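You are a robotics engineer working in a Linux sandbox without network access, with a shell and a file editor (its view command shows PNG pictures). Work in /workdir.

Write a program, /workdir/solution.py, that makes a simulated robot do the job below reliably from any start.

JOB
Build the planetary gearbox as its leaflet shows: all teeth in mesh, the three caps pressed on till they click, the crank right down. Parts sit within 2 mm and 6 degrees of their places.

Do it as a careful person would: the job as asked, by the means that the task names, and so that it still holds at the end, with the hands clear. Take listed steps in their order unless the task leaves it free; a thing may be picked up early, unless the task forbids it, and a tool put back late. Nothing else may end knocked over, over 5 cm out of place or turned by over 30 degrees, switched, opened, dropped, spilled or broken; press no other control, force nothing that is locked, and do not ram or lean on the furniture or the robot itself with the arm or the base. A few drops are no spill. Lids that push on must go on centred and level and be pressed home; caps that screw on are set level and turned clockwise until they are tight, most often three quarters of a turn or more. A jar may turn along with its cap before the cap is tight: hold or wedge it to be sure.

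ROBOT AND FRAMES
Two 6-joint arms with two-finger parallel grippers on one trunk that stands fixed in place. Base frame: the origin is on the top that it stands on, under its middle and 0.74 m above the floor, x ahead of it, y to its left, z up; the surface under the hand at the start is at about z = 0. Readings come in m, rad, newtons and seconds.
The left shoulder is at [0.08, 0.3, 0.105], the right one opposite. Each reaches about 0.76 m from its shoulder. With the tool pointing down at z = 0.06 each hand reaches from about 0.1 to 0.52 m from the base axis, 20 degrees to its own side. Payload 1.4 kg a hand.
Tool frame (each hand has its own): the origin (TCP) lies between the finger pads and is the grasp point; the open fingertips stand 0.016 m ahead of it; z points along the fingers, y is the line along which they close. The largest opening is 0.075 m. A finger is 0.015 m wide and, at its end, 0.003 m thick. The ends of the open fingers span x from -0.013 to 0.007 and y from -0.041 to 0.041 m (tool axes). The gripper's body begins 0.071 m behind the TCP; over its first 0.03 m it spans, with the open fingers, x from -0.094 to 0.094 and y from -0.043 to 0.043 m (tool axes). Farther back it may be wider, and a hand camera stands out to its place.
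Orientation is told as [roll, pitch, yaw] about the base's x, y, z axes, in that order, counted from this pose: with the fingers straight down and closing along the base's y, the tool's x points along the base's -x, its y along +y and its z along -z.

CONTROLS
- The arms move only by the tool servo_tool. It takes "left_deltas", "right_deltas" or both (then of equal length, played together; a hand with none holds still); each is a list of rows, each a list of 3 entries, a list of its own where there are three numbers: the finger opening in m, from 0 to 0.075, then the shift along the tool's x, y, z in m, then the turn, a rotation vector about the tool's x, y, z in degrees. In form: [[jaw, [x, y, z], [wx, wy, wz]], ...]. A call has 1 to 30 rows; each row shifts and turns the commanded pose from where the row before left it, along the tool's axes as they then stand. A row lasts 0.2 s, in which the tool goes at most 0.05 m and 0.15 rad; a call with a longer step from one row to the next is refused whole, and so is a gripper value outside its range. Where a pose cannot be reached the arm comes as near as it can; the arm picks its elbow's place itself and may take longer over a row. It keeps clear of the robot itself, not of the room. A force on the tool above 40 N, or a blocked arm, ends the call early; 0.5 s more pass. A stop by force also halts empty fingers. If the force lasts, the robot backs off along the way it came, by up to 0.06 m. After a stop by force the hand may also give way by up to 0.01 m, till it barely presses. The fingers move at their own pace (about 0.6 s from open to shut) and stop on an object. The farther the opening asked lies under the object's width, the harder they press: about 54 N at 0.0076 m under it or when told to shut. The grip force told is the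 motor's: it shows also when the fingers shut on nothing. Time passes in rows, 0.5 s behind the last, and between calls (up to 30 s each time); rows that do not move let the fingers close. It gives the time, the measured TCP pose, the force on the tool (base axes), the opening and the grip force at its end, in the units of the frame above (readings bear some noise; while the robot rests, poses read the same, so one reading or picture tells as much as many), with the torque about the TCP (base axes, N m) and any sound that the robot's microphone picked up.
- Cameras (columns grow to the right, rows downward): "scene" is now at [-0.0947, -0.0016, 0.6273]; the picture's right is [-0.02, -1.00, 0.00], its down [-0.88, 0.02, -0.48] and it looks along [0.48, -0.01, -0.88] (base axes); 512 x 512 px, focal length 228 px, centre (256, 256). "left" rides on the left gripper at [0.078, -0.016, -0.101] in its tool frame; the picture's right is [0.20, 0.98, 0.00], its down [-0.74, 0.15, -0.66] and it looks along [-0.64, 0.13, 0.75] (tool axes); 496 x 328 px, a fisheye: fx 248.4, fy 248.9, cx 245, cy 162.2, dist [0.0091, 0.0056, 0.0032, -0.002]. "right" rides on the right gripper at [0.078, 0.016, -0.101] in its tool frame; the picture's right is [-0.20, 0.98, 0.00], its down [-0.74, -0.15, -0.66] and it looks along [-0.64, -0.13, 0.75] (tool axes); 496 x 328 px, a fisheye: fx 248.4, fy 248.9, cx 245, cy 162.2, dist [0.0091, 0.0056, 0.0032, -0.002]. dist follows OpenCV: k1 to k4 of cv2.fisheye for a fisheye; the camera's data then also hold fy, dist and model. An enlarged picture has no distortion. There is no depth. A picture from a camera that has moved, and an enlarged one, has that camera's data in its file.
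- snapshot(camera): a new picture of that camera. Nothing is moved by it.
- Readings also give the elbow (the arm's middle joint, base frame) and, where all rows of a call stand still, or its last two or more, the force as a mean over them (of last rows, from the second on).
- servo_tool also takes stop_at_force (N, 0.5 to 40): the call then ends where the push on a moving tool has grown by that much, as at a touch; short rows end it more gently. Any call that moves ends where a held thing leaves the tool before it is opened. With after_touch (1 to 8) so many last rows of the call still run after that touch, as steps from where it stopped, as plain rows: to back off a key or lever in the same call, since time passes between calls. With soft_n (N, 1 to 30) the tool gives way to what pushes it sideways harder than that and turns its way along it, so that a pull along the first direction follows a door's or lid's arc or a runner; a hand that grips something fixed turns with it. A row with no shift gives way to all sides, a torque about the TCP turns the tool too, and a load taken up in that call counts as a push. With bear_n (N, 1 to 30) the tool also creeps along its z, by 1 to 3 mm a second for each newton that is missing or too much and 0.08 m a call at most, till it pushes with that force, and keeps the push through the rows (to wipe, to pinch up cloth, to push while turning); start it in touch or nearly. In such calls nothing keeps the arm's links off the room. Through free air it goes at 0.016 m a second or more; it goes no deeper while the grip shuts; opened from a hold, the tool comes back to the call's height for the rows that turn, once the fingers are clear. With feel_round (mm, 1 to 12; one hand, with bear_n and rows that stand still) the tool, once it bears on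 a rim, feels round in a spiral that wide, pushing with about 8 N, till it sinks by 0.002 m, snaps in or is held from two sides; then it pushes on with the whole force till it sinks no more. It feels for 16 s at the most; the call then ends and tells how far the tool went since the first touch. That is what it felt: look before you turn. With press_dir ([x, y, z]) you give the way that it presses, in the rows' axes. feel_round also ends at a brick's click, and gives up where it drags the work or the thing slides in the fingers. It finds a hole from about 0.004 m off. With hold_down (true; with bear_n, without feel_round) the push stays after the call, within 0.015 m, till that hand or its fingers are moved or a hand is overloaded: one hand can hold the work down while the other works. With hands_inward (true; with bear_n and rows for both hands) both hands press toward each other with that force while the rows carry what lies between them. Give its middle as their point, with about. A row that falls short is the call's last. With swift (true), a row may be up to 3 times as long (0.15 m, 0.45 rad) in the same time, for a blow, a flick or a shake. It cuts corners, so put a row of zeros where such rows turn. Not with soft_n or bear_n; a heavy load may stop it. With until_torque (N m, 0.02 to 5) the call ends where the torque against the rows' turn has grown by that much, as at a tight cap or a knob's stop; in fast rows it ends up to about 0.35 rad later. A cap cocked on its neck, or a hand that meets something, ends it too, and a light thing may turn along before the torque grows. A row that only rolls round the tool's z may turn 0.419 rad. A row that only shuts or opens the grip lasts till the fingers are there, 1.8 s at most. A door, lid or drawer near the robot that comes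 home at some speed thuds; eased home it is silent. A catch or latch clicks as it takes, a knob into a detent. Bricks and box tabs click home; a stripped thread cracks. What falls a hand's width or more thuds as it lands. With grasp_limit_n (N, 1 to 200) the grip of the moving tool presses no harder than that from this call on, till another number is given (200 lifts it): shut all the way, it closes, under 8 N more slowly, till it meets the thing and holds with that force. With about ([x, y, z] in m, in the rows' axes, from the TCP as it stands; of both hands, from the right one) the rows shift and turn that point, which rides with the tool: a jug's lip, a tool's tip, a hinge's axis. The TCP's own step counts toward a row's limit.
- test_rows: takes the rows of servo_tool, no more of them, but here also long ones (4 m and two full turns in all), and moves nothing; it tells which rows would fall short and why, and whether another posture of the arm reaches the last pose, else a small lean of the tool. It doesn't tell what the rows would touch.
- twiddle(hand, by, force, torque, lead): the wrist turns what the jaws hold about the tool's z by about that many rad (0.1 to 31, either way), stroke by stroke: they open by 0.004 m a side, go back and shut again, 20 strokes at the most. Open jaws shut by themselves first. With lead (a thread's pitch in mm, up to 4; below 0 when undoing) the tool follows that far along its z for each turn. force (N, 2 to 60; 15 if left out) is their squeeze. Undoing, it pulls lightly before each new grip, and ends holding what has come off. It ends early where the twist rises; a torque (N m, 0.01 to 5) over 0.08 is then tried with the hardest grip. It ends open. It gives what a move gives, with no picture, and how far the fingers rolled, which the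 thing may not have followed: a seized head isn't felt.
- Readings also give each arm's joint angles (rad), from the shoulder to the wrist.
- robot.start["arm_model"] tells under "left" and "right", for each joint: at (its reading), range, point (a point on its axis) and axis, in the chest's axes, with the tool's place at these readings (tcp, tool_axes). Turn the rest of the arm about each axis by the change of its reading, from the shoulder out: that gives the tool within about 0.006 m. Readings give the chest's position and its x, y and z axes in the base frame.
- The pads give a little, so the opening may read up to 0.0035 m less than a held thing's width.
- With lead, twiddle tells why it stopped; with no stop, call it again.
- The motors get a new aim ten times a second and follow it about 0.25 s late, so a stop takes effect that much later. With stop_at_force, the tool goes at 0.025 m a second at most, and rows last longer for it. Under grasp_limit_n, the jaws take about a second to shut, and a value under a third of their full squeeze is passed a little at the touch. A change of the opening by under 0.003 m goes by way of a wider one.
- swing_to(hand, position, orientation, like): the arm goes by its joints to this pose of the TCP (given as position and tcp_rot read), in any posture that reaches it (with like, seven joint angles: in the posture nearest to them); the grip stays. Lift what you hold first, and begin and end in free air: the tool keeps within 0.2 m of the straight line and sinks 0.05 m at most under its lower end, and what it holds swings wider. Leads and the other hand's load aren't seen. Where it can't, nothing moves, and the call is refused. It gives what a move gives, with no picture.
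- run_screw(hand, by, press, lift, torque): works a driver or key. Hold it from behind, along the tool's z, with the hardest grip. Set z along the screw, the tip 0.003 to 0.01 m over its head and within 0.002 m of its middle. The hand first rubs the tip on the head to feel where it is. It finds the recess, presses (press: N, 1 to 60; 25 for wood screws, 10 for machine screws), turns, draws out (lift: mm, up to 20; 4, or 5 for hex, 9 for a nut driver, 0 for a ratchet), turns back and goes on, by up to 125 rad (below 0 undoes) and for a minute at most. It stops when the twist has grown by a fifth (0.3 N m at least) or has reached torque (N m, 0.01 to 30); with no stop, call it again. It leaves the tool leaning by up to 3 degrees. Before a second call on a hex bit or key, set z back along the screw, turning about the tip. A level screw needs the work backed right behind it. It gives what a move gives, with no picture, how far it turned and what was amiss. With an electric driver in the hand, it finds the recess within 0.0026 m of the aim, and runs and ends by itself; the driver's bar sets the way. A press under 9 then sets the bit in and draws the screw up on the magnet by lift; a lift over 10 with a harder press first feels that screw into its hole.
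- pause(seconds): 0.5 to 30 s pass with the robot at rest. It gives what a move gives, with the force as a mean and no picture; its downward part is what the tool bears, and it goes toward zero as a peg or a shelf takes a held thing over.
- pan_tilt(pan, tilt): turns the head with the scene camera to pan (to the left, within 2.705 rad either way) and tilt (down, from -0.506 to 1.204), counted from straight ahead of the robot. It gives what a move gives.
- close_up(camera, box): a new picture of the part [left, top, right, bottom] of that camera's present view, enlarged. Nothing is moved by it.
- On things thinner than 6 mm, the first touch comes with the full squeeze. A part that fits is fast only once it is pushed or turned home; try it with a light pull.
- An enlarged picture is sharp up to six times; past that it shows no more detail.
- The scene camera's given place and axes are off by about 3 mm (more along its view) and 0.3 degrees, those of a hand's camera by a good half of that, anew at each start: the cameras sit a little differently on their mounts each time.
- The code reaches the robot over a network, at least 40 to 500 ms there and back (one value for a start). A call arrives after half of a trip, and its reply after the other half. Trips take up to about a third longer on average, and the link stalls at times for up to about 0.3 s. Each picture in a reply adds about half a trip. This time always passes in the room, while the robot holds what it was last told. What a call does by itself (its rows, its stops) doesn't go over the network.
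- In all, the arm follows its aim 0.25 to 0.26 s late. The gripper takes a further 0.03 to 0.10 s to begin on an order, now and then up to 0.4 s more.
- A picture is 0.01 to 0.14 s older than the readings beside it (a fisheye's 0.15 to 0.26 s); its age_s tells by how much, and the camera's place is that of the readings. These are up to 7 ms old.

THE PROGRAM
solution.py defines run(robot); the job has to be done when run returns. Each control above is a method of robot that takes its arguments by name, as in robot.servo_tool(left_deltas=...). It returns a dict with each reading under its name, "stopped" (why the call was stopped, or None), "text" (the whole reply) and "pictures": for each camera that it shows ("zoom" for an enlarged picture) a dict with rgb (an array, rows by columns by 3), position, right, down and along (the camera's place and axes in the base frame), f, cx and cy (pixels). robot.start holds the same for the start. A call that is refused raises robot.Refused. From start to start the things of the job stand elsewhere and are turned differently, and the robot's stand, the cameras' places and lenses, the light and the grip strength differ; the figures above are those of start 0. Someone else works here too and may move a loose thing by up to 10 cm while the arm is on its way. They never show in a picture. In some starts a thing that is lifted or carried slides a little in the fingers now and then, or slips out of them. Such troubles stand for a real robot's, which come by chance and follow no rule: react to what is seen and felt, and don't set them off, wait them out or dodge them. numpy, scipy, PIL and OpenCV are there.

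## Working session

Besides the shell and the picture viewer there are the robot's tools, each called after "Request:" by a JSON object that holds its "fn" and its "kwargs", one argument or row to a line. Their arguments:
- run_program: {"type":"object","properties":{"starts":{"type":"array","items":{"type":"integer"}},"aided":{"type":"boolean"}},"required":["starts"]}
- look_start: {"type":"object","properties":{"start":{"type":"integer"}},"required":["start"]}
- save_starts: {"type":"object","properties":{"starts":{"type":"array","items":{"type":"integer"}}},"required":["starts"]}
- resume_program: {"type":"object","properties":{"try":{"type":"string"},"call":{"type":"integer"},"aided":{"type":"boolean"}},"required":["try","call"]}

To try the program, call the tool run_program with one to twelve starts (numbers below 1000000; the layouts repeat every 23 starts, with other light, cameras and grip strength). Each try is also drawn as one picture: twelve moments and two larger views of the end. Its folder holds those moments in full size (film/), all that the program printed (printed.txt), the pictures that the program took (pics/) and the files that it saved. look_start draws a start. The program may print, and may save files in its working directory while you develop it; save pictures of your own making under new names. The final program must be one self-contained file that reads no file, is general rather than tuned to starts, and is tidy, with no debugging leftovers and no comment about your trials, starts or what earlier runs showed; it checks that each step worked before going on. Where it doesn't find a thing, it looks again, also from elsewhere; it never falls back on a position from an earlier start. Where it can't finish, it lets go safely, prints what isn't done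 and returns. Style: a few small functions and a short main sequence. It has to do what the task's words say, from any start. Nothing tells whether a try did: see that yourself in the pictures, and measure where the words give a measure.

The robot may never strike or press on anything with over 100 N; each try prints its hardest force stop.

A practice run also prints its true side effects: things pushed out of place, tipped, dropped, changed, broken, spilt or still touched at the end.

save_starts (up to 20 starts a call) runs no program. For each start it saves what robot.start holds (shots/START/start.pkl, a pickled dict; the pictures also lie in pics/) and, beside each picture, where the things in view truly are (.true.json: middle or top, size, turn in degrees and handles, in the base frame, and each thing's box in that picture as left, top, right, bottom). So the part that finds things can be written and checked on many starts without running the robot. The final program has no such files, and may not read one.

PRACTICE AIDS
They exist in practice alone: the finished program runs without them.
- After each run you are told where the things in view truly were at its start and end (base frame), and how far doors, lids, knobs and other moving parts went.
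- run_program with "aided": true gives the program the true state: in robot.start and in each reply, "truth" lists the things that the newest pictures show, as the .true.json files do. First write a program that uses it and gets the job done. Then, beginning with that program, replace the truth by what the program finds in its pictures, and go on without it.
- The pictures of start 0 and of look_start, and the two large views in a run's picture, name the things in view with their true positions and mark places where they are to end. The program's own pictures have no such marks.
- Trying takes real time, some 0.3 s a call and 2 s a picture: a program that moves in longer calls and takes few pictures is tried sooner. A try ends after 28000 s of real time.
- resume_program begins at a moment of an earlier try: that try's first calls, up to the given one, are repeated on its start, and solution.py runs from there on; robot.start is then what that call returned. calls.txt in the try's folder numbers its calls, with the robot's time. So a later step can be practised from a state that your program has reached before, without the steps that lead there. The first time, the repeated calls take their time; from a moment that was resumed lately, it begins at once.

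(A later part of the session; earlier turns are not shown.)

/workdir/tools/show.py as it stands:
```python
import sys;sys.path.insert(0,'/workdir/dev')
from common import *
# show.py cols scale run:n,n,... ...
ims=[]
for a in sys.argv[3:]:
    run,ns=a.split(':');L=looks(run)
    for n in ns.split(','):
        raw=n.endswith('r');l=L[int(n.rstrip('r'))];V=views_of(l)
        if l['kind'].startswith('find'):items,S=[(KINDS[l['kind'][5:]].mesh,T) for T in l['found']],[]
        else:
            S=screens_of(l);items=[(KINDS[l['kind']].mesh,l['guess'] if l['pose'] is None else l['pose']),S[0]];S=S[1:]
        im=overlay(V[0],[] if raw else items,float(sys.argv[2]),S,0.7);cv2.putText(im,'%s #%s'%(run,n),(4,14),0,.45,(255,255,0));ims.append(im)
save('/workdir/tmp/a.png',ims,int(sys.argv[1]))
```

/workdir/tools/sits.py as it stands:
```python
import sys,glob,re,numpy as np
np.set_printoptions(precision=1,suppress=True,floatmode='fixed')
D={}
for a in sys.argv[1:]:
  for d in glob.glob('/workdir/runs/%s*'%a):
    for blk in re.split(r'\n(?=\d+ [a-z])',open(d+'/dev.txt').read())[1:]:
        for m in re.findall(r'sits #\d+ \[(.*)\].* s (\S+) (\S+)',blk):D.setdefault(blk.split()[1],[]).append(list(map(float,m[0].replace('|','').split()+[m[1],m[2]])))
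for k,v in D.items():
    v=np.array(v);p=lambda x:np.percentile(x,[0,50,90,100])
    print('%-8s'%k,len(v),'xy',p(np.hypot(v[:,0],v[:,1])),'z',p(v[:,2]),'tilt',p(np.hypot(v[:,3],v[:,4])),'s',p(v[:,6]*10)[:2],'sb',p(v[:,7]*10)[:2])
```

Request:
{"fn": "run_program", "kwargs": {
  "starts": [55,56,69,70,76,77,78,79,92,93,101,102],
  "aided": true
}}

```text
start 55: the program ran to its end; ended at 936 s after 723 calls; force stops 0; side effects: none; picture: runs/026_start55/film.png
truly, at the start (base frame, m): gearbox base middle [0.146, -0.124, 0.023], turned -78.0 degrees; red-sealed bearing middle [0.166, -0.265, 0.022], turned -97.0 degrees; ring gear middle [0.33, 0.091, 0.007], turned -106.0 degrees; planet gear middle [0.19, 0.052, 0.007], turned -108.0 degrees; planet gear middle [0.21, 0.131, 0.007], turned -161.0 degrees; planet gear middle [0.022, 0.099, 0.007], turned 67.0 degrees; sun gear middle [0.24, -0.425, 0.027], turned -116.0 degrees; three-armed carrier middle [0.294, -0.312, 0.022], turned -89.0 degrees; crank middle [0.319, -0.176, 0.017], turned 177.0 degrees; post cap middle [0.262, -0.133, 0.007], turned -103.0 degrees; post cap middle [0.208, -0.013, 0.007], turned -103.0 degrees; post cap middle [0.375, -0.028, 0.007], turned -112.0 degrees; thumb nut middle [0.28, 0.275, 0.015], turned -90.0 degrees; thumb nut middle [0.28, 0.335, 0.015], turned -90.0 degrees; gearbox parts board middle [0.24, -0.308, 0.012], turned -97.0 degrees; slatted cowl middle [0.31, 0.435, 0.01], turned -90.0 degrees
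truly, at the end (base frame, m): gearbox base middle [0.149, -0.122, 0.023], turned -78.0 degrees; ring gear middle [0.15, -0.123, 0.024], turned -132.0 degrees; planet gear middle [0.182, -0.115, 0.024], turned -58.0 degrees; planet gear middle [0.139, -0.154, 0.024], turned 136.0 degrees; planet gear middle [0.126, -0.097, 0.024], turned 110.0 degrees; sun gear middle [0.149, -0.123, 0.037], turned -110.0 degrees; three-armed carrier middle [0.162, -0.119, 0.034], turned -78.0 degrees; crank middle [0.141, -0.144, 0.067], turned -109.0 degrees; post cap middle [0.182, -0.115, 0.043], turned -104.0 degrees; post cap middle [0.127, -0.097, 0.043], turned -85.0 degrees; post cap middle [0.139, -0.155, 0.043], turned -142.0 degrees; hotend clamp middle [0.29, 0.62, 0.007], turned -90.0 degrees; cooling fan middle [0.295, 0.535, 0.005], turned -90.0 degrees; black-sealed bearing middle [-0.045, -0.603, 0.022], turned -90.0 degrees; black-sealed bearing middle [-0.045, -0.667, 0.022], turned -90.0 degrees; slatted cowl middle [0.31, 0.435, 0.01], turned -90.0 degrees
The gearbox is built.

start 56: the program ran to its end; ended at 1280 s after 749 calls; force stops 0; side effects: none; picture: runs/026_start56/film.png
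truly, at the start (base frame, m): gearbox base middle [0.232, 0.044, 0.023], turned -34.0 degrees; red-sealed bearing middle [0.224, -0.18, 0.022], turned -86.0 degrees; ring gear middle [0.357, 0.237, 0.007], turned -85.0 degrees; planet gear middle [0.166, 0.195, 0.007], turned 168.0 degrees; planet gear middle [0.23, 0.287, 0.007], turned -85.0 degrees; planet gear middle [0.365, 0.34, 0.007], turned 89.0 degrees; sun gear middle [0.256, -0.356, 0.014], turned 30.0 degrees; three-armed carrier middle [0.359, -0.204, 0.022], turned -78.0 degrees; crank middle [0.411, -0.055, 0.017], turned 38.0 degrees; post cap middle [0.464, 0.027, 0.007], turned 124.0 degrees; post cap middle [0.367, 0.023, 0.007], turned 151.0 degrees; post cap middle [0.39, 0.104, 0.007], turned -112.0 degrees; gearbox parts board middle [0.304, -0.209, 0.012], turned -86.0 degrees; thumb nut middle [0.33, 0.425, 0.015], turned -90.0 degrees; thumb nut middle [0.33, 0.485, 0.015], turned -90.0 degrees; reject tray middle [0.22, 0.435, 0.013], turned -90.0 degrees
truly, at the end (base frame, m): gearbox base middle [0.223, 0.04, 0.023], turned -33.0 degrees; red-sealed bearing middle [0.223, 0.039, 0.013], turned -63.0 degrees; ring gear middle [0.223, 0.039, 0.024], turned 157.0 degrees; planet gear middle [0.241, 0.068, 0.024], turned 121.0 degrees; planet gear middle [0.189, 0.041, 0.024], turned -118.0 degrees; planet gear middle [0.238, 0.01, 0.024], turned 28.0 degrees; sun gear middle [0.223, 0.04, 0.037], turned 4.0 degrees; three-armed carrier middle [0.23, 0.051, 0.034], turned -33.0 degrees; crank middle [0.235, 0.061, 0.067], turned 59.0 degrees; post cap middle [0.238, 0.01, 0.043], turned 75.0 degrees; post cap middle [0.241, 0.068, 0.043], turned 150.0 degrees; post cap middle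 [0.189, 0.041, 0.043], turned 169.0 degrees; slatted cowl middle [0.36, 0.585, 0.01], turned -90.0 degrees; thumb nut middle [0.33, 0.485, 0.015], turned -90.0 degrees; cooling fan middle [0.345, 0.685, 0.005], turned -90.0 degrees; black-sealed bearing middle [0.005, -0.517, 0.022], turned -90.0 degrees
The gearbox is built.

start 69: the program ran to its end; ended at 1151 s after 876 calls; force stops 0; side effects: none; picture: runs/026_start69/film.png
truly, at the start (base frame, m): gearbox base middle [0.24, -0.063, 0.023], turned -105.0 degrees; red-sealed bearing middle [0.294, -0.247, 0.022], turned -79.0 degrees; ring gear middle [0.422, 0.123, 0.007], turned -81.0 degrees; planet gear middle [0.205, 0.071, 0.007], turned -161.0 degrees; planet gear middle [0.224, 0.162, 0.007], turned -74.0 degrees; planet gear middle [0.097, 0.141, 0.007], turned 34.0 degrees; sun gear middle [0.237, -0.236, 0.025], turned -102.0 degrees; three-armed carrier middle [0.43, -0.252, 0.022], turned -71.0 degrees; crank middle [0.431, -0.133, 0.017], turned 154.0 degrees; post cap middle [0.357, -0.024, 0.007], turned -100.0 degrees; post cap middle [0.472, 0.022, 0.007], turned 52.0 degrees; post cap middle [0.41, -0.001, 0.007], turned -124.0 degrees; thumb nut middle [0.33, 0.325, 0.015], turned -90.0 degrees; gearbox parts board middle [0.377, -0.265, 0.012], turned -79.0 degrees; thumb nut middle [0.33, 0.385, 0.015], turned -90.0 degrees; reject tray middle [0.22, 0.335, 0.013], turned -90.0 degrees
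truly, at the end (base frame, m): gearbox base middle [0.272, -0.047, 0.023], turned -111.0 degrees; ring gear middle [0.271, -0.047, 0.024], turned -129.0 degrees; planet gear middle [0.303, -0.059, 0.024], turned 83.0 degrees; planet gear middle [0.266, -0.014, 0.024], turned -37.0 degrees; planet gear middle [0.246, -0.069, 0.024], turned -40.0 degrees; sun gear middle [0.271, -0.048, 0.037], turned 32.0 degrees; three-armed carrier middle [0.269, -0.035, 0.034], turned 9.0 degrees; crank middle [0.252, -0.063, 0.067], turned -143.0 degrees; post cap middle [0.303, -0.059, 0.043], turned -108.0 degrees; post cap middle [0.245, -0.068, 0.043], turned -12.0 degrees; post cap middle [0.266, -0.014, 0.043], turned -58.0 degrees; cooling fan middle [0.345, 0.585, 0.005], turned -90.0 degrees; black-sealed bearing middle [0.005, -0.553, 0.022], turned -90.0 degrees; slatted cowl middle [0.36, 0.485, 0.01], turned -90.0 degrees; hotend rest middle [0.225, 0.68, 0.012], turned -90.0 degrees; hotend clamp middle [0.34, 0.67, 0.007], turned -90.0 degrees
Fitting the planet gear: the left arm stopped: stopped in row 6 (left hand): the held thing left the tool; the commanded pose is now the measured one.
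Fitting the carrier: the carrier has swung in the fingers.
The gearbox is built.

start 70: the program ran to its end; ended at 988 s after 830 calls; force stops 0; side effects: none; picture: runs/026_start70/film.png
truly, at the start (base frame, m): gearbox base middle [0.163, 0.026, 0.023], turned -141.0 degrees; red-sealed bearing middle [0.241, -0.19, 0.022], turned -70.0 degrees; ring gear middle [0.389, 0.295, 0.007], turned 170.0 degrees; planet gear middle [0.306, 0.146, 0.007], turned -101.0 degrees; planet gear middle [0.135, 0.204, 0.007], turned -135.0 degrees; planet gear middle [0.25, 0.326, 0.007], turned 32.0 degrees; sun gear middle [0.153, -0.187, 0.027], turned 149.0 degrees; three-armed carrier middle [0.377, -0.176, 0.022], turned -62.0 degrees; crank middle [0.313, 0.032, 0.017], turned -44.0 degrees; post cap middle [0.442, 0.165, 0.007], turned -170.0 degrees; post cap middle [0.457, -0.016, 0.007], turned 87.0 degrees; post cap middle [0.413, -0.043, 0.007], turned -125.0 degrees; gearbox parts board middle [0.326, -0.196, 0.012], turned -70.0 degrees; thumb nut middle [0.33, 0.425, 0.015], turned -90.0 degrees; thumb nut middle [0.33, 0.485, 0.015], turned -90.0 degrees; reject tray middle [0.22, 0.435, 0.013], turned -90.0 degrees
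truly, at the end (base frame, m): gearbox base middle [0.172, 0.029, 0.023], turned -140.0 degrees; ring gear middle [0.171, 0.029, 0.024], turned 105.0 degrees; planet gear middle [0.183, 0.061, 0.024], turned -145.0 degrees; planet gear middle [0.193, 0.003, 0.024], turned -122.0 degrees; planet gear middle [0.139, 0.023, 0.024], turned 23.0 degrees; sun gear middle [0.172, 0.029, 0.037], turned -170.0 degrees; three-armed carrier middle [0.176, 0.041, 0.034], turned -20.0 degrees; crank middle [0.186, 0.012, 0.067], turned -50.0 degrees; post cap middle [0.138, 0.023, 0.043], turned 123.0 degrees; post cap middle [0.183, 0.061, 0.043], turned 133.0 degrees; slatted cowl middle [0.36, 0.585, 0.01], turned -90.0 degrees; thumb nut middle [0.33, 0.485, 0.015], turned -90.0 degrees; cooling fan middle [0.345, 0.685, 0.005], turned -90.0 degrees; reject tray middle [0.22, 0.435, 0.013], turned -90.0 degrees; black-sealed bearing middle [0.005, -0.517, 0.022], turned -90.0 degrees; burnt hotend middle [0.232, 0.752, 0.024], turned -90.0 degrees
Fitting the ring gear: the ring gear is not where it was.
The gearbox is built.

start 76: the program ran to its end; ended at 849 s after 653 calls; force stops 0; side effects: none; picture: runs/026_start76/film.png
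truly, at the start (base frame, m): gearbox base middle [0.266, -0.242, 0.023], turned -89.0 degrees; red-sealed bearing middle [0.191, -0.428, 0.022], turned -84.0 degrees; ring gear middle [0.385, -0.048, 0.007], turned 18.0 degrees; planet gear middle [0.152, -0.084, 0.007], turned -161.0 degrees; planet gear middle [0.127, -0.163, 0.007], turned -149.0 degrees; planet gear middle [0.257, -0.047, 0.007], turned -51.0 degrees; sun gear middle [0.257, -0.57, 0.027], turned 35.0 degrees; three-armed carrier middle [0.326, -0.448, 0.022], turned -76.0 degrees; crank middle [0.424, -0.315, 0.017], turned -43.0 degrees; post cap middle [0.445, -0.157, 0.007], turned -106.0 degrees; post cap middle [0.387, -0.236, 0.007], turned 132.0 degrees; post cap middle [0.439, -0.225, 0.007], turned 146.0 degrees; slatted cowl middle [0.36, 0.285, 0.01], turned -90.0 degrees; cooling fan middle [0.345, 0.385, 0.005], turned -90.0 degrees; printhead leaflet middle [0.559, 0.31, 0.133], turned -90.0 degrees; thumb nut middle [0.33, 0.185, 0.015], turned -90.0 degrees
truly, at the end (base frame, m): gearbox base middle [0.268, -0.25, 0.023], turned -88.0 degrees; red-sealed bearing middle [0.268, -0.25, 0.013], turned -22.0 degrees; ring gear middle [0.269, -0.249, 0.024], turned 68.0 degrees; planet gear middle [0.251, -0.221, 0.024], turned -148.0 degrees; planet gear middle [0.302, -0.249, 0.024], turned -172.0 degrees; planet gear middle [0.252, -0.28, 0.024], turned -75.0 degrees; sun gear middle [0.269, -0.25, 0.037], turned 67.0 degrees; three-armed carrier middle [0.282, -0.25, 0.034], turned -88.0 degrees; crank middle [0.293, -0.249, 0.067], turned 3.0 degrees; post cap middle [0.252, -0.28, 0.043], turned -136.0 degrees; post cap middle [0.251, -0.221, 0.043], turned 165.0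 degrees; new hotend middle [0.232, 0.508, 0.024], turned -90.0 degrees; hotend rest middle [0.225, 0.48, 0.012], turned -90.0 degrees; burnt hotend middle [0.232, 0.452, 0.024], turned -90.0 degrees; hotend clamp middle [0.34, 0.47, 0.007], turned -90.0 degrees; cooling fan middle [0.345, 0.385, 0.005], turned -90.0 degrees
The gearbox is built.

start 77: the program ran to its end; ended at 809 s after 631 calls; force stops 0; side effects: none; picture: runs/026_start77/film.png
truly, at the start (base frame, m): gearbox base middle [0.293, -0.231, 0.023], turned 0.0 degrees; red-sealed bearing middle [0.155, -0.449, 0.022], turned -94.0 degrees; ring gear middle [0.398, -0.06, 0.007], turned 28.0 degrees; planet gear middle [0.147, -0.167, 0.007], turned 97.0 degrees; planet gear middle [0.232, -0.098, 0.007], turned 106.0 degrees; planet gear middle [0.147, -0.036, 0.007], turned 63.0 degrees; sun gear middle [0.346, -0.356, 0.027], turned 153.0 degrees; three-armed carrier middle [0.286, -0.489, 0.022], turned -86.0 degrees; crank middle [0.445, -0.37, 0.017], turned -174.0 degrees; post cap middle [0.476, -0.314, 0.007], turned -28.0 degrees; post cap middle [0.451, -0.228, 0.007], turned -69.0 degrees; post cap middle [0.413, -0.295, 0.007], turned 41.0 degrees; slatted cowl middle [0.36, 0.285, 0.01], turned -90.0 degrees; cooling fan middle [0.345, 0.385, 0.005], turned -90.0 degrees; printhead leaflet middle [0.559, 0.31, 0.133], turned -90.0 degrees; thumb nut middle [0.33, 0.185, 0.015], turned -90.0 degrees
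truly, at the end (base frame, m): gearbox base middle [0.297, -0.228, 0.023], turned 0.0 degrees; ring gear middle [0.296, -0.227, 0.024], turned 55.0 degrees; planet gear middle [0.267, -0.244, 0.024], turned 89.0 degrees; planet gear middle [0.297, -0.194, 0.024], turned 140.0 degrees; planet gear middle [0.326, -0.245, 0.024], turned 43.0 degrees; sun gear middle [0.297, -0.228, 0.037], turned 149.0 degrees; three-armed carrier middle [0.308, -0.234, 0.034], turned -120.0 degrees; crank middle [0.277, -0.239, 0.067], turned -151.0 degrees; post cap middle [0.326, -0.245, 0.043], turned 40.0 degrees; post cap middle [0.297, -0.194, 0.043], turned 165.0 degrees; new hotend middle [0.232, 0.508, 0.024], turned -90.0 degrees; hotend rest middle [0.225, 0.48, 0.012], turned -90.0 degrees; burnt hotend middle [0.232, 0.452, 0.024], turned -90.0 degrees; hotend clamp middle [0.34, 0.47, 0.007], turned -90.0 degrees; cooling fan middle [0.345, 0.385, 0.005], turned -90.0 degrees; black-sealed bearing middle [0.005, -0.753, 0.022], turned -90.0 degrees
The gearbox is built.

start 78: the program ran to its end; ended at 988 s after 678 calls; force stops 0; side effects: none; picture: runs/026_start78/film.png
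truly, at the start (base frame, m): gearbox base middle [0.146, -0.124, 0.023], turned -78.0 degrees; red-sealed bearing middle [0.166, -0.265, 0.022], turned -97.0 degrees; ring gear middle [0.33, 0.091, 0.007], turned -106.0 degrees; planet gear middle [0.19, 0.052, 0.007], turned -108.0 degrees; planet gear middle [0.21, 0.131, 0.007], turned -161.0 degrees; planet gear middle [0.022, 0.099, 0.007], turned 67.0 degrees; sun gear middle [0.24, -0.425, 0.027], turned -116.0 degrees; three-armed carrier middle [0.294, -0.312, 0.022], turned -89.0 degrees; crank middle [0.319, -0.176, 0.017], turned 177.0 degrees; post cap middle [0.262, -0.133, 0.007], turned -103.0 degrees; post cap middle [0.375, -0.028, 0.007], turned -112.0 degrees; thumb nut middle [0.28, 0.275, 0.015], turned -90.0 degrees; thumb nut middle [0.28, 0.335, 0.015], turned -90.0 degrees; gearbox parts board middle [0.24, -0.308, 0.012], turned -97.0 degrees; slatted cowl middle [0.31, 0.435, 0.01], turned -90.0 degrees; printhead leaflet middle [0.509, 0.46, 0.133], turned -90.0 degrees
truly, at the end (base frame, m): gearbox base middle [0.15, -0.126, 0.023], turned -79.0 degrees; ring gear middle [0.15, -0.126, 0.024], turned -78.0 degrees; planet gear middle [0.183, -0.119, 0.024], turned -116.0 degrees; planet gear middle [0.139, -0.157, 0.024], turned 148.0 degrees; planet gear middle [0.128, -0.1, 0.024], turned 123.0 degrees; sun gear middle [0.15, -0.126, 0.037], turned -42.0 degrees; three-armed carrier middle [0.163, -0.123, 0.034], turned -79.0 degrees; crank middle [0.143, -0.149, 0.067], turned -106.0 degrees; post cap middle [0.183, -0.119, 0.043], turned -105.0 degrees; post cap middle [0.128, -0.1, 0.043], turned -89.0 degrees; post cap middle [0.139, -0.158, 0.043], turned -144.0 degrees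; hotend clamp middle [0.29, 0.62, 0.007], turned -90.0 degrees; cooling fan middle [0.295, 0.535, 0.005], turned -90.0 degrees; burnt hotend middle [0.182, 0.602, 0.024], turned -90.0 degrees; new hotend middle [0.182, 0.658, 0.024], turned -90.0 degrees; hotend rest middle [0.175, 0.63, 0.012], turned -90.0 degrees
The gearbox is built.

start 79: the program ran to its end; ended at 1090 s after 747 calls; force stops 0; side effects: none; picture: runs/026_start79/film.png
truly, at the start (base frame, m): gearbox base middle [0.232, 0.044, 0.023], turned -34.0 degrees; red-sealed bearing middle [0.224, -0.18, 0.022], turned -86.0 degrees; ring gear middle [0.357, 0.237, 0.007], turned -85.0 degrees; planet gear middle [0.166, 0.195, 0.007], turned 168.0 degrees; planet gear middle [0.23, 0.287, 0.007], turned -85.0 degrees; planet gear middle [0.365, 0.34, 0.007], turned 89.0 degrees; sun gear middle [0.256, -0.356, 0.014], turned 30.0 degrees; three-armed carrier middle [0.359, -0.204, 0.022], turned -78.0 degrees; crank middle [0.411, -0.055, 0.017], turned 38.0 degrees; post cap middle [0.464, 0.027, 0.007], turned 124.0 degrees; post cap middle [0.367, 0.023, 0.007], turned 151.0 degrees; post cap middle [0.39, 0.104, 0.007], turned -112.0 degrees; gearbox parts board middle [0.304, -0.209, 0.012], turned -86.0 degrees; thumb nut middle [0.33, 0.425, 0.015], turned -90.0 degrees; thumb nut middle [0.33, 0.485, 0.015], turned -90.0 degrees; reject tray middle [0.22, 0.435, 0.013], turned -90.0 degrees
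truly, at the end (base frame, m): gearbox base middle [0.239, 0.043, 0.023], turned -34.0 degrees; ring gear middle [0.239, 0.043, 0.024], turned 161.0 degrees; planet gear middle [0.257, 0.071, 0.024], turned 133.0 degrees; planet gear middle [0.205, 0.045, 0.024], turned -85.0 degrees; planet gear middle [0.254, 0.013, 0.024], turned 85.0 degrees; sun gear middle [0.239, 0.043, 0.037], turned 173.0 degrees; three-armed carrier middle [0.246, 0.053, 0.034], turned -34.0 degrees; crank middle [0.253, 0.062, 0.067], turned 55.0 degrees; post cap middle [0.254, 0.012, 0.043], turned 33.0 degrees; post cap middle [0.258, 0.071, 0.043], turned 159.0 degrees; post cap middle [0.205, 0.045, 0.043], turned 169.0 degrees; slatted cowl middle [0.36, 0.585, 0.01], turned -90.0 degrees; thumb nut middle [0.33, 0.485, 0.015], turned -90.0 degrees; cooling fan middle [0.345, 0.685, 0.005], turned -90.0 degrees; black-sealed bearing middle [0.005, -0.517, 0.022], turned -90.0 degrees; burnt hotend middle [0.232, 0.752, 0.024], turned -90.0 degrees
The gearbox is built.

start 92: the program ran to its end; ended at 879 s after 753 calls; force stops 0; side effects: none; picture: runs/026_start92/film.png
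truly, at the start (base frame, m): gearbox base middle [0.24, -0.063, 0.023], turned -105.0 degrees; red-sealed bearing middle [0.294, -0.247, 0.022], turned -79.0 degrees; ring gear middle [0.422, 0.123, 0.007], turned -81.0 degrees; planet gear middle [0.205, 0.071, 0.007], turned -161.0 degrees; planet gear middle [0.224, 0.162, 0.007], turned -74.0 degrees; planet gear middle [0.097, 0.141, 0.007], turned 34.0 degrees; sun gear middle [0.237, -0.236, 0.025], turned -102.0 degrees; three-armed carrier middle [0.43, -0.252, 0.022], turned -71.0 degrees; crank middle [0.431, -0.133, 0.017], turned 154.0 degrees; post cap middle [0.357, -0.024, 0.007], turned -100.0 degrees; post cap middle [0.472, 0.022, 0.007], turned 52.0 degrees; post cap middle [0.41, -0.001, 0.007], turned -124.0 degrees; thumb nut middle [0.33, 0.325, 0.015], turned -90.0 degrees; gearbox parts board middle [0.377, -0.265, 0.012], turned -79.0 degrees; thumb nut middle [0.33, 0.385, 0.015], turned -90.0 degrees; reject tray middle [0.22, 0.335, 0.013], turned -90.0 degrees
truly, at the end (base frame, m): gearbox base middle [0.241, -0.073, 0.023], turned -106.0 degrees; ring gear middle [0.241, -0.073, 0.024], turned -118.0 degrees; planet gear middle [0.274, -0.082, 0.024], turned 153.0 degrees; planet gear middle [0.233, -0.04, 0.024], turned -37.0 degrees; planet gear middle [0.217, -0.097, 0.024], turned 9.0 degrees; sun gear middle [0.241, -0.073, 0.037], turned -16.0 degrees; three-armed carrier middle [0.254, -0.077, 0.034], turned -106.0 degrees; crank middle [0.225, -0.089, 0.067], turned -136.0 degrees; post cap middle [0.274, -0.082, 0.043], turned -54.0 degrees; post cap middle [0.217, -0.096, 0.043], turned 148.0 degrees; post cap middle [0.233, -0.04, 0.043], turned -111.0 degrees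; cooling fan middle [0.345, 0.585, 0.005], turned -90.0 degrees; slatted cowl middle [0.36, 0.485, 0.01], turned -90.0 degrees; black-sealed bearing middle [0.005, -0.553, 0.022], turned -90.0 degrees; hotend rest middle [0.225, 0.68, 0.012], turned -90.0 degrees; hotend clamp middle [0.34, 0.67, 0.007], turned -90.0 degrees
The gearbox is built.

start 93: the program ran to its end; ended at 980 s after 759 calls; force stops 0; side effects: none; picture: runs/026_start93/film.png
truly, at the start (base frame, m): gearbox base middle [0.163, 0.026, 0.023], turned -141.0 degrees; red-sealed bearing middle [0.241, -0.19, 0.022], turned -70.0 degrees; ring gear middle [0.389, 0.295, 0.007], turned 170.0 degrees; planet gear middle [0.306, 0.146, 0.007], turned -101.0 degrees; planet gear middle [0.135, 0.204, 0.007], turned -135.0 degrees; planet gear middle [0.25, 0.326, 0.007], turned 32.0 degrees; sun gear middle [0.153, -0.187, 0.027], turned 149.0 degrees; three-armed carrier middle [0.377, -0.176, 0.022], turned -62.0 degrees; crank middle [0.313, 0.032, 0.017], turned -44.0 degrees; post cap middle [0.442, 0.165, 0.007], turned -170.0 degrees; post cap middle [0.457, -0.016, 0.007], turned 87.0 degrees; post cap middle [0.413, -0.043, 0.007], turned -125.0 degrees; gearbox parts board middle [0.326, -0.196, 0.012], turned -70.0 degrees; thumb nut middle [0.33, 0.425, 0.015], turned -90.0 degrees; thumb nut middle [0.33, 0.485, 0.015], turned -90.0 degrees; reject tray middle [0.22, 0.435, 0.013], turned -90.0 degrees
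truly, at the end (base frame, m): gearbox base middle [0.17, 0.027, 0.023], turned -140.0 degrees; red-sealed bearing middle [0.17, 0.027, 0.013], turned -30.0 degrees; ring gear middle [0.171, 0.027, 0.024], turned 60.0 degrees; planet gear middle [0.182, 0.059, 0.024], turned -149.0 degrees; planet gear middle [0.192, 0.001, 0.024], turned -124.0 degrees; planet gear middle [0.137, 0.022, 0.024], turned 21.0 degrees; sun gear middle [0.171, 0.027, 0.037], turned -168.0 degrees; three-armed carrier middle [0.175, 0.04, 0.034], turned -20.0 degrees; crank middle [0.186, 0.009, 0.067], turned -50.0 degrees; post cap middle [0.137, 0.021, 0.043], turned 110.0 degrees; post cap middle [0.182, 0.059, 0.043], turned 88.0 degrees; slatted cowl middle [0.36, 0.585, 0.01], turned -90.0 degrees; thumb nut middle [0.33, 0.485, 0.015], turned -90.0 degrees; cooling fan middle [0.345, 0.685, 0.005], turned -90.0 degrees; reject tray middle [0.22, 0.435, 0.013], turned -90.0 degrees; black-sealed bearing middle [0.005, -0.517, 0.022], turned -90.0 degrees
The gearbox is built.

start 101: the program ran to its end; ended at 773 s after 703 calls; force stops 0; side effects: none; picture: runs/026_start101/film.png
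truly, at the start (base frame, m): gearbox base middle [0.146, -0.124, 0.023], turned -78.0 degrees; red-sealed bearing middle [0.166, -0.265, 0.022], turned -97.0 degrees; ring gear middle [0.33, 0.091, 0.007], turned -106.0 degrees; planet gear middle [0.19, 0.052, 0.007], turned -108.0 degrees; planet gear middle [0.21, 0.131, 0.007], turned -161.0 degrees; planet gear middle [0.022, 0.099, 0.007], turned 67.0 degrees; sun gear middle [0.24, -0.425, 0.027], turned -116.0 degrees; three-armed carrier middle [0.294, -0.312, 0.022], turned -89.0 degrees; crank middle [0.319, -0.176, 0.017], turned 177.0 degrees; post cap middle [0.262, -0.133, 0.007], turned -103.0 degrees; post cap middle [0.375, -0.028, 0.007], turned -112.0 degrees; thumb nut middle [0.28, 0.275, 0.015], turned -90.0 degrees; thumb nut middle [0.28, 0.335, 0.015], turned -90.0 degrees; gearbox parts board middle [0.24, -0.308, 0.012], turned -97.0 degrees; slatted cowl middle [0.31, 0.435, 0.01], turned -90.0 degrees; printhead leaflet middle [0.509, 0.46, 0.133], turned -90.0 degrees
truly, at the end (base frame, m): gearbox base middle [0.151, -0.129, 0.023], turned -78.0 degrees; ring gear middle [0.151, -0.129, 0.024], turned -116.0 degrees; planet gear middle [0.184, -0.122, 0.024], turned -56.0 degrees; planet gear middle [0.14, -0.161, 0.024], turned 134.0 degrees; planet gear middle [0.128, -0.104, 0.024], turned 109.0 degrees; sun gear middle [0.151, -0.129, 0.037], turned -111.0 degrees; three-armed carrier middle [0.142, -0.12, 0.034], turned 42.0 degrees; crank middle [0.143, -0.151, 0.067], turned -109.0 degrees; post cap middle [0.184, -0.122, 0.043], turned -119.0 degrees; post cap middle [0.128, -0.104, 0.043], turned -89.0 degrees; post cap middle [0.14, -0.161, 0.043], turned -135.0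 degrees; hotend clamp middle [0.29, 0.62, 0.007], turned -90.0 degrees; burnt hotend middle [0.182, 0.602, 0.024], turned -90.0 degrees; cooling fan middle [0.295, 0.535, 0.005], turned -90.0 degrees; new hotend middle [0.182, 0.658, 0.024], turned -90.0 degrees; hotend rest middle [0.175, 0.63, 0.012], turned -90.0 degrees
The gearbox is built.

start 102: the program ran to its end; ended at 1160 s after 940 calls; force stops 0; side effects: none; picture: runs/026_start102/film.png
truly, at the start (base frame, m): gearbox base middle [0.232, 0.044, 0.023], turned -34.0 degrees; red-sealed bearing middle [0.224, -0.18, 0.022], turned -86.0 degrees; ring gear middle [0.357, 0.237, 0.007], turned -85.0 degrees; planet gear middle [0.166, 0.195, 0.007], turned 168.0 degrees; planet gear middle [0.23, 0.287, 0.007], turned -85.0 degrees; planet gear middle [0.365, 0.34, 0.007], turned 89.0 degrees; sun gear middle [0.256, -0.356, 0.014], turned 30.0 degrees; three-armed carrier middle [0.359, -0.204, 0.022], turned -78.0 degrees; crank middle [0.411, -0.055, 0.017], turned 38.0 degrees; post cap middle [0.464, 0.027, 0.007], turned 124.0 degrees; post cap middle [0.367, 0.023, 0.007], turned 151.0 degrees; post cap middle [0.39, 0.104, 0.007], turned -112.0 degrees; gearbox parts board middle [0.304, -0.209, 0.012], turned -86.0 degrees; thumb nut middle [0.33, 0.425, 0.015], turned -90.0 degrees; thumb nut middle [0.33, 0.485, 0.015], turned -90.0 degrees; reject tray middle [0.22, 0.435, 0.013], turned -90.0 degrees
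truly, at the end (base frame, m): gearbox base middle [0.237, 0.044, 0.023], turned -33.0 degrees; ring gear middle [0.237, 0.044, 0.024], turned 160.0 degrees; planet gear middle [0.256, 0.072, 0.024], turned -86.0 degrees; planet gear middle [0.203, 0.046, 0.024], turned -158.0 degrees; planet gear middle [0.253, 0.014, 0.024], turned -38.0 degrees; sun gear middle [0.237, 0.044, 0.037], turned -64.0 degrees; three-armed carrier middle [0.243, 0.032, 0.034], turned -153.0 degrees; crank middle [0.249, 0.063, 0.067], turned 57.0 degrees; post cap middle [0.252, 0.014, 0.043], turned 58.0 degrees; post cap middle [0.256, 0.072, 0.043], turned 145.0 degrees; post cap middle [0.203, 0.046, 0.043], turned 154.0 degrees; slatted cowl middle [0.36, 0.585, 0.01], turned -90.0 degrees; thumb nut middle [0.33, 0.485, 0.015], turned -90.0 degrees; cooling fan middle [0.345, 0.685, 0.005], turned -90.0 degrees; black-sealed bearing middle [0.005, -0.517, 0.022], turned -90.0 degrees; burnt hotend middle [0.232, 0.752, 0.024], turned -90.0 degrees
Fitting the planet gear: the left arm stopped: stopped in row 6 (left hand): the held thing left the tool; the commanded pose is now the measured one.
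Fitting the planet gear: the planet gear is not where it was.
Fitting the carrier: the right arm stopped: stopped in row 3 (right hand): the held thing left the tool; the commanded pose is now the measured one.
The gearbox is built.
```

```bash
cd /workdir; for d in runs/026_*; do echo -n "$d snaps $(grep -c "snap" $d/dev.txt); "; done; echo; python3 tools/sits.py 026 | cut -c1-200 | tail -14; awk '/^6 carr/{f=1} /^7 cap/{f=0} f' runs/026_start69/dev.txt | cut -c1-130 | head -70
```

```text
runs/026_start101 snaps 3; runs/026_start102 snaps 3; runs/026_start55 snaps 3; runs/026_start56 snaps 3; runs/026_start69 snaps 3; runs/026_start70 snaps 3; runs/026_start76 snaps 3; runs/026_start77 snaps 3; runs/026_start78 snaps 3; runs/026_start79 snaps 3; runs/026_start92 snaps 3; runs/026_start93 snaps 3; 
bearing  12 xy [0.1 0.2 0.4 0.4] z [-1.1 -0.9 -0.7 -0.6] tilt [0.2 0.3 0.6 0.9] s [7.8 8.0] sb [7.2 8.1]
ring     12 xy [0.4 0.6 0.8 1.1] z [-0.5 -0.3 -0.1  0.0] tilt [0.0 0.1 0.2 0.3] s [6.8 7.4] sb [6.4 7.3]
planet   36 xy [0.0 0.2 0.4 0.5] z [-0.5 -0.1  0.1  0.4] tilt [0.0 0.1 0.1 0.2] s [6.7 7.4] sb [5.9 7.5]
sun      12 xy [0.3 0.7 1.0 1.4] z [-0.2  0.2  0.3  0.4] tilt [0.1 0.3 0.4 0.4] s [7.2 7.7] sb [6.7 8.0]
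carrier  12 xy [0.1 0.3 0.4 0.5] z [-0.1  0.0  0.3  0.3] tilt [0.1 0.3 0.4 0.5] s [7.9 8.4] sb [7.6 8.3]
cap      36 xy [0.0 0.3 1.1 1.4] z [-0.1  0.3  1.0  1.5] tilt [0.0 0.3 0.5 1.3] s [7.4 8.6] sb [6.3 8.0]
crank    12 xy [0.1 0.7 1.3 1.6] z [0.5 0.9 1.3 1.5] tilt [2.2 3.7 4.1 4.4] s [6.0 7.3] sb [7.8 8.4]
6 carrier call 422 t561 cpu49
   find #133 carrier ['420.9 -258.4 15.0 t0 s1.06']
  take right 420.9 -258.4 15.0 tilt 0 lean 10 off -0.1 1.8 0.0 3.5 0.3 0.1 foot 16.6 -1.5 2.3
   reach #134 [-4.1 -1.4 -12.0 | 0.1 -0.1 -0.2] F 1.1 -0.4 0.2 g29.6 s 0.95 0.85
   reach #135 [0.1 -1.7 -0.0 | 0.3 0.2 -0.0] F 1.1 0.0 0.9 g29.6 s 0.93 0.85
   reach #136 [1.2 -1.3 1.4 | 0.2 0.3 -0.2] F 2.0 0.6 0.9 g29.6 s 0.93 0.85
   reach #137 [0.9 -0.6 0.9 | 0.1 0.2 -0.2] F 0.0 0.3 -0.3 g29.6 s 0.93 0.85
   reach #138 [0.1 0.1 -0.1 | -0.1 0.2 0.1] F 1.1 -0.9 -1.0 g29.6 s 0.93 0.85
TROUBLE the carrier has swung in the fingers #140 call 452 see_both<bring<deliver
  survey call 465 ['base 264 -48 t0', 'cap 417 3 t0', 'cap 480 26 t0', 'cap 368 -21 t0', 'cran 427 -128 t0']
6 carrier call 465 t616 cpu59
6 carrier call 480 t653 cpu60
   find #143 carrier ['245.2 -446.4 -2.1 t2 s0.84']
  take right 245.2 -446.4 -2.1 tilt 2 lean 0 off -0.1 1.8 0.0 3.5 0.3 0.1 foot 16.6 -1.5 2.3
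   reach #144 [-2.3 0.6 -11.8 | 0.3 -0.1 0.0] F -0.1 -0.9 0.2 g30.7 s 0.85 0.85
   reach #145 [-0.0 -1.2 -0.6 | 0.3 -0.1 0.1] F -0.1 -0.8 3.7 g30.7 s 0.87 0.85
   reach #146 [-0.0 -1.0 -0.7 | 0.4 -0.1 -0.0] F -1.5 0.6 1.2 g30.4 s 0.86 0.85
   base #149 1.4 1.5 -1.8 0.1 0.2 -0.2 s0.80
   aim #151 [-0.8 1.5 8.8 | 0.4 0.0 -0.0] F 0.8 0.2 0.4 g16.9 s 0.92 0.79
   aim #153 [-0.3 1.2 3.9 | 0.4 -0.0 0.0] F 0.6 0.1 0.3 g16.9 s 0.94 0.77
   dip #155 [-0.5 2.5 -3.9 | 1.8 0.1 0.1] F -0.3 -0.4 0.4 g16.9 s 0.92 0.83
   aim #155 [-0.5 2.5 8.1 | 1.8 0.1 0.1] F -0.3 -0.4 0.4 g16.9 s 0.92 0.83
   aim #157 [-0.3 1.2 2.2 | 0.3 0.0 -0.0] F -0.3 -0.3 -0.8 g16.9 s 0.92 0.78
   aim #159 [-0.8 0.0 1.8 | 0.1 0.0 -0.2] F 0.5 0.2 -0.6 g16.9 s 0.93 0.81
   aim #161 [-0.7 -1.1 1.9 | -0.1 -0.3 -0.3] F -0.2 -0.2 -0.1 g16.9 s 0.92 0.80
   aim #163 [-0.7 0.8 2.2 | 0.4 -0.5 -0.5] F -0.9 -0.1 -0.2 g16.9 s 0.92 0.82
   aim #165 [-1.3 -0.1 2.0 | 0.2 -0.6 -0.6] F 0.3 0.1 0.1 g16.9 s 0.92 0.78
   aim #167 [-0.9 -0.7 1.9 | 0.0 -0.8 -0.7] F -0.1 -1.0 -0.1 g16.9 s 0.92 0.80
   dip #169 [-0.9 0.1 -2.8 | 0.9 -0.7 -0.7] F 0.1 0.2 0.7 g16.9 s 0.91 0.80
   lower #171 [-0.0 0.1 0.2 | 0.8 -0.8 -0.4] F 0.2 0.4 4.8 g16.9 s 0.86 0.81
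   sits #173 [-0.0 0.1 -0.0 | 0.2 0.2 -0.4] F -0.3 0.1 0.0 g74.9 s 0.82 0.82
```

```bash
cd /workdir && export OMP_NUM_THREADS=1 OPENBLAS_NUM_THREADS=1 && python3 tools/show.py 3 0.7 026_start69:139,140 026_start70:$(grep TROUBLE runs/026_start70/dev.txt | grep -o '#[0-9]*' | tr -d '#'); grep -B4 -A3 TROUBLE runs/026_start70/dev.txt runs/026_start102/dev.txt | cut -c22-150; grep -n "height" src/*.py | grep -i "arm.height\|self.height\|lookout" | cut -c1-140; grep -n lookout src/*.py | cut -c1-140
```

```text
txt-   sits #18 [-0.0 -0.1 -1.0 | 0.5 -0.4 0.1] F 1.3 0.6 -0.9 g75.0 s 0.81 0.78
txt-1 ring gear call 65 t98 cpu24
txt-   find #19 ring gear ['375.5 276.4 2.2 t6 s0.87']
txt-  take left 391.1 297.3 1.5 tilt 0 lean 0 off -0.7 -2.4 0.7 -3.4 2.6 0.4 foot -2.3 8.2 -6.0
txt:TROUBLE the ring gear is not where it was #20 call 75 track<track<take<take
txt-  survey call 85 ['base 164 29 t0', 'ring 314 260 t0', 'plan 137 209 t1', 'plan 252 332 t0', 'plan 311 152 t0', 'sun  156 -18
txt-1 ring gear call 85 t131 cpu43
txt-   find #21 ring gear ['316.0 264.7 1.4 t1 s0.84']

.txt-   reach #39 [2.6 3.2 -14.1 | 0.0 0.3 0.0] F -0.6 -0.5 1.3 g54.0 s 0.69 0.82
.txt-   reach #40 [-0.3 1.5 -13.0 | -0.4 0.3 0.1] F -0.8 0.2 -0.6 g54.0 s 0.70 0.82
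.txt-   reach #41 [0.8 -0.1 -0.3 | -0.3 0.3 -0.2] F 0.2 1.1 1.0 g54.0 s 0.69 0.82
.txt-   call 138 t178 {'stopped': 'stopped in row 6 (left hand): the held thing left the tool; the commanded pose is now the meas
.txt:TROUBLE the left arm stopped: stopped in row 6 (left hand): the held thing left the tool; the commanded pose is now the meas
.txt-  survey call 149 ['base 237 43 t0', 'plan 131 193 t1', 'plan 237 289 t0', 'plan 374 343 t0', 'sun  260 -350 t109', 'carr 35
.txt-2 planet gear call 149 t184 cpu41
.txt-   find #42 planet gear ['130.7 194.0 1.2 t0 s0.95']

.txt-   sits #85 [0.2 0.2 -0.4 | -0.0 -0.1 -1.0] F -0.6 -0.3 -1.0 g75.0 s 0.74 0.78
.txt-4 planet gear call 261 t308 cpu49
.txt-   find #86 planet gear ['369.1 342.1 -2.2 t1 s0.92']
.txt-  take left 369.1 342.1 -2.2 tilt 1 lean 0 off -0.3 0.2 -2.0 -4.0 0.1 1.6 foot -19.8 1.2 -6.7
.txt:TROUBLE the planet gear is not where it was #87 call 269 track<track<take<take
.txt-  survey call 282 ['base 237 43 t0', 'plan 293 294 t0', 'sun  260 -350 t109', 'carr 353 -209 t1', 'cap 380 23 t0', 'cap 403 
.txt-4 planet gear call 282 t331 cpu64
.txt-   find #88 planet gear ['292.3 293.8 -2.5 t1 s0.91']

.txt-  take right 346.1 -200.0 14.1 tilt 0 lean 0 off 0.5 -2.0 3.0 1.3 -1.5 0.1 foot 21.1 9.8 -5.2
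.txt-   reach #159 [-0.4 -0.7 -11.3 | 0.1 0.2 -0.1] F 0.9 1.1 -0.3 g30.4 s 0.92 0.83
.txt-   reach #160 [0.2 -0.5 -0.9 | 0.0 -0.1 0.1] F -0.9 -0.8 1.8 g30.4 s 0.91 0.83
.txt-   call 547 t703 {'stopped': 'stopped in row 3 (right hand): the held thing left the tool; the commanded pose is now the mea
.txt:TROUBLE the right arm stopped: stopped in row 3 (right hand): the held thing left the tool; the commanded pose is now the me
.txt-  survey call 560 ['base 237 43 t0', 'carr 353 -210 t1', 'cap 380 23 t0', 'cap 403 105 t0', 'cap 479 27 t0', 'cran 418 -55 t
.txt-6 carrier call 560 t714 cpu114
.txt-   find #161 carrier ['347.7 -210.1 11.0 t1 s1.00']
src/55_arm.py:39:        self.height, self.clicked, self.cornered = TRAVEL_HEIGHT, False, False
src/55_arm.py:74:        above = frame(way * max(0, self.height - tool[2, 3]) / way[2]) @ tool
src/55_arm.py:165:        if self.tool[2, 3] < self.height - 0.01:
src/80_take.py:29:        arm, move.arm.jaw, move.arm.height = move.arm, OPEN, TRAVEL_HEIGHT
src/80_take.py:99:        arm.height = TRAVEL_HEIGHT + 0.7 * part.kind.radius
src/80_take.py:104:        arm.height = max(TRAVEL_HEIGHT, 0.068 + arm.tool[2, 3] - part.points[:, 2].min())
src/55_arm.py:71:    def lookout(self, tool, backing=True):
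src/55_arm.py:166:            self.move(self.lookout(self.tool, backing=False))
src/60_bench.py:41:        self.travel(arm, arm.lookout(tool))
src/80_take.py:26:        way = between(move.arm.tool, move.arm.lookout(tool))
```

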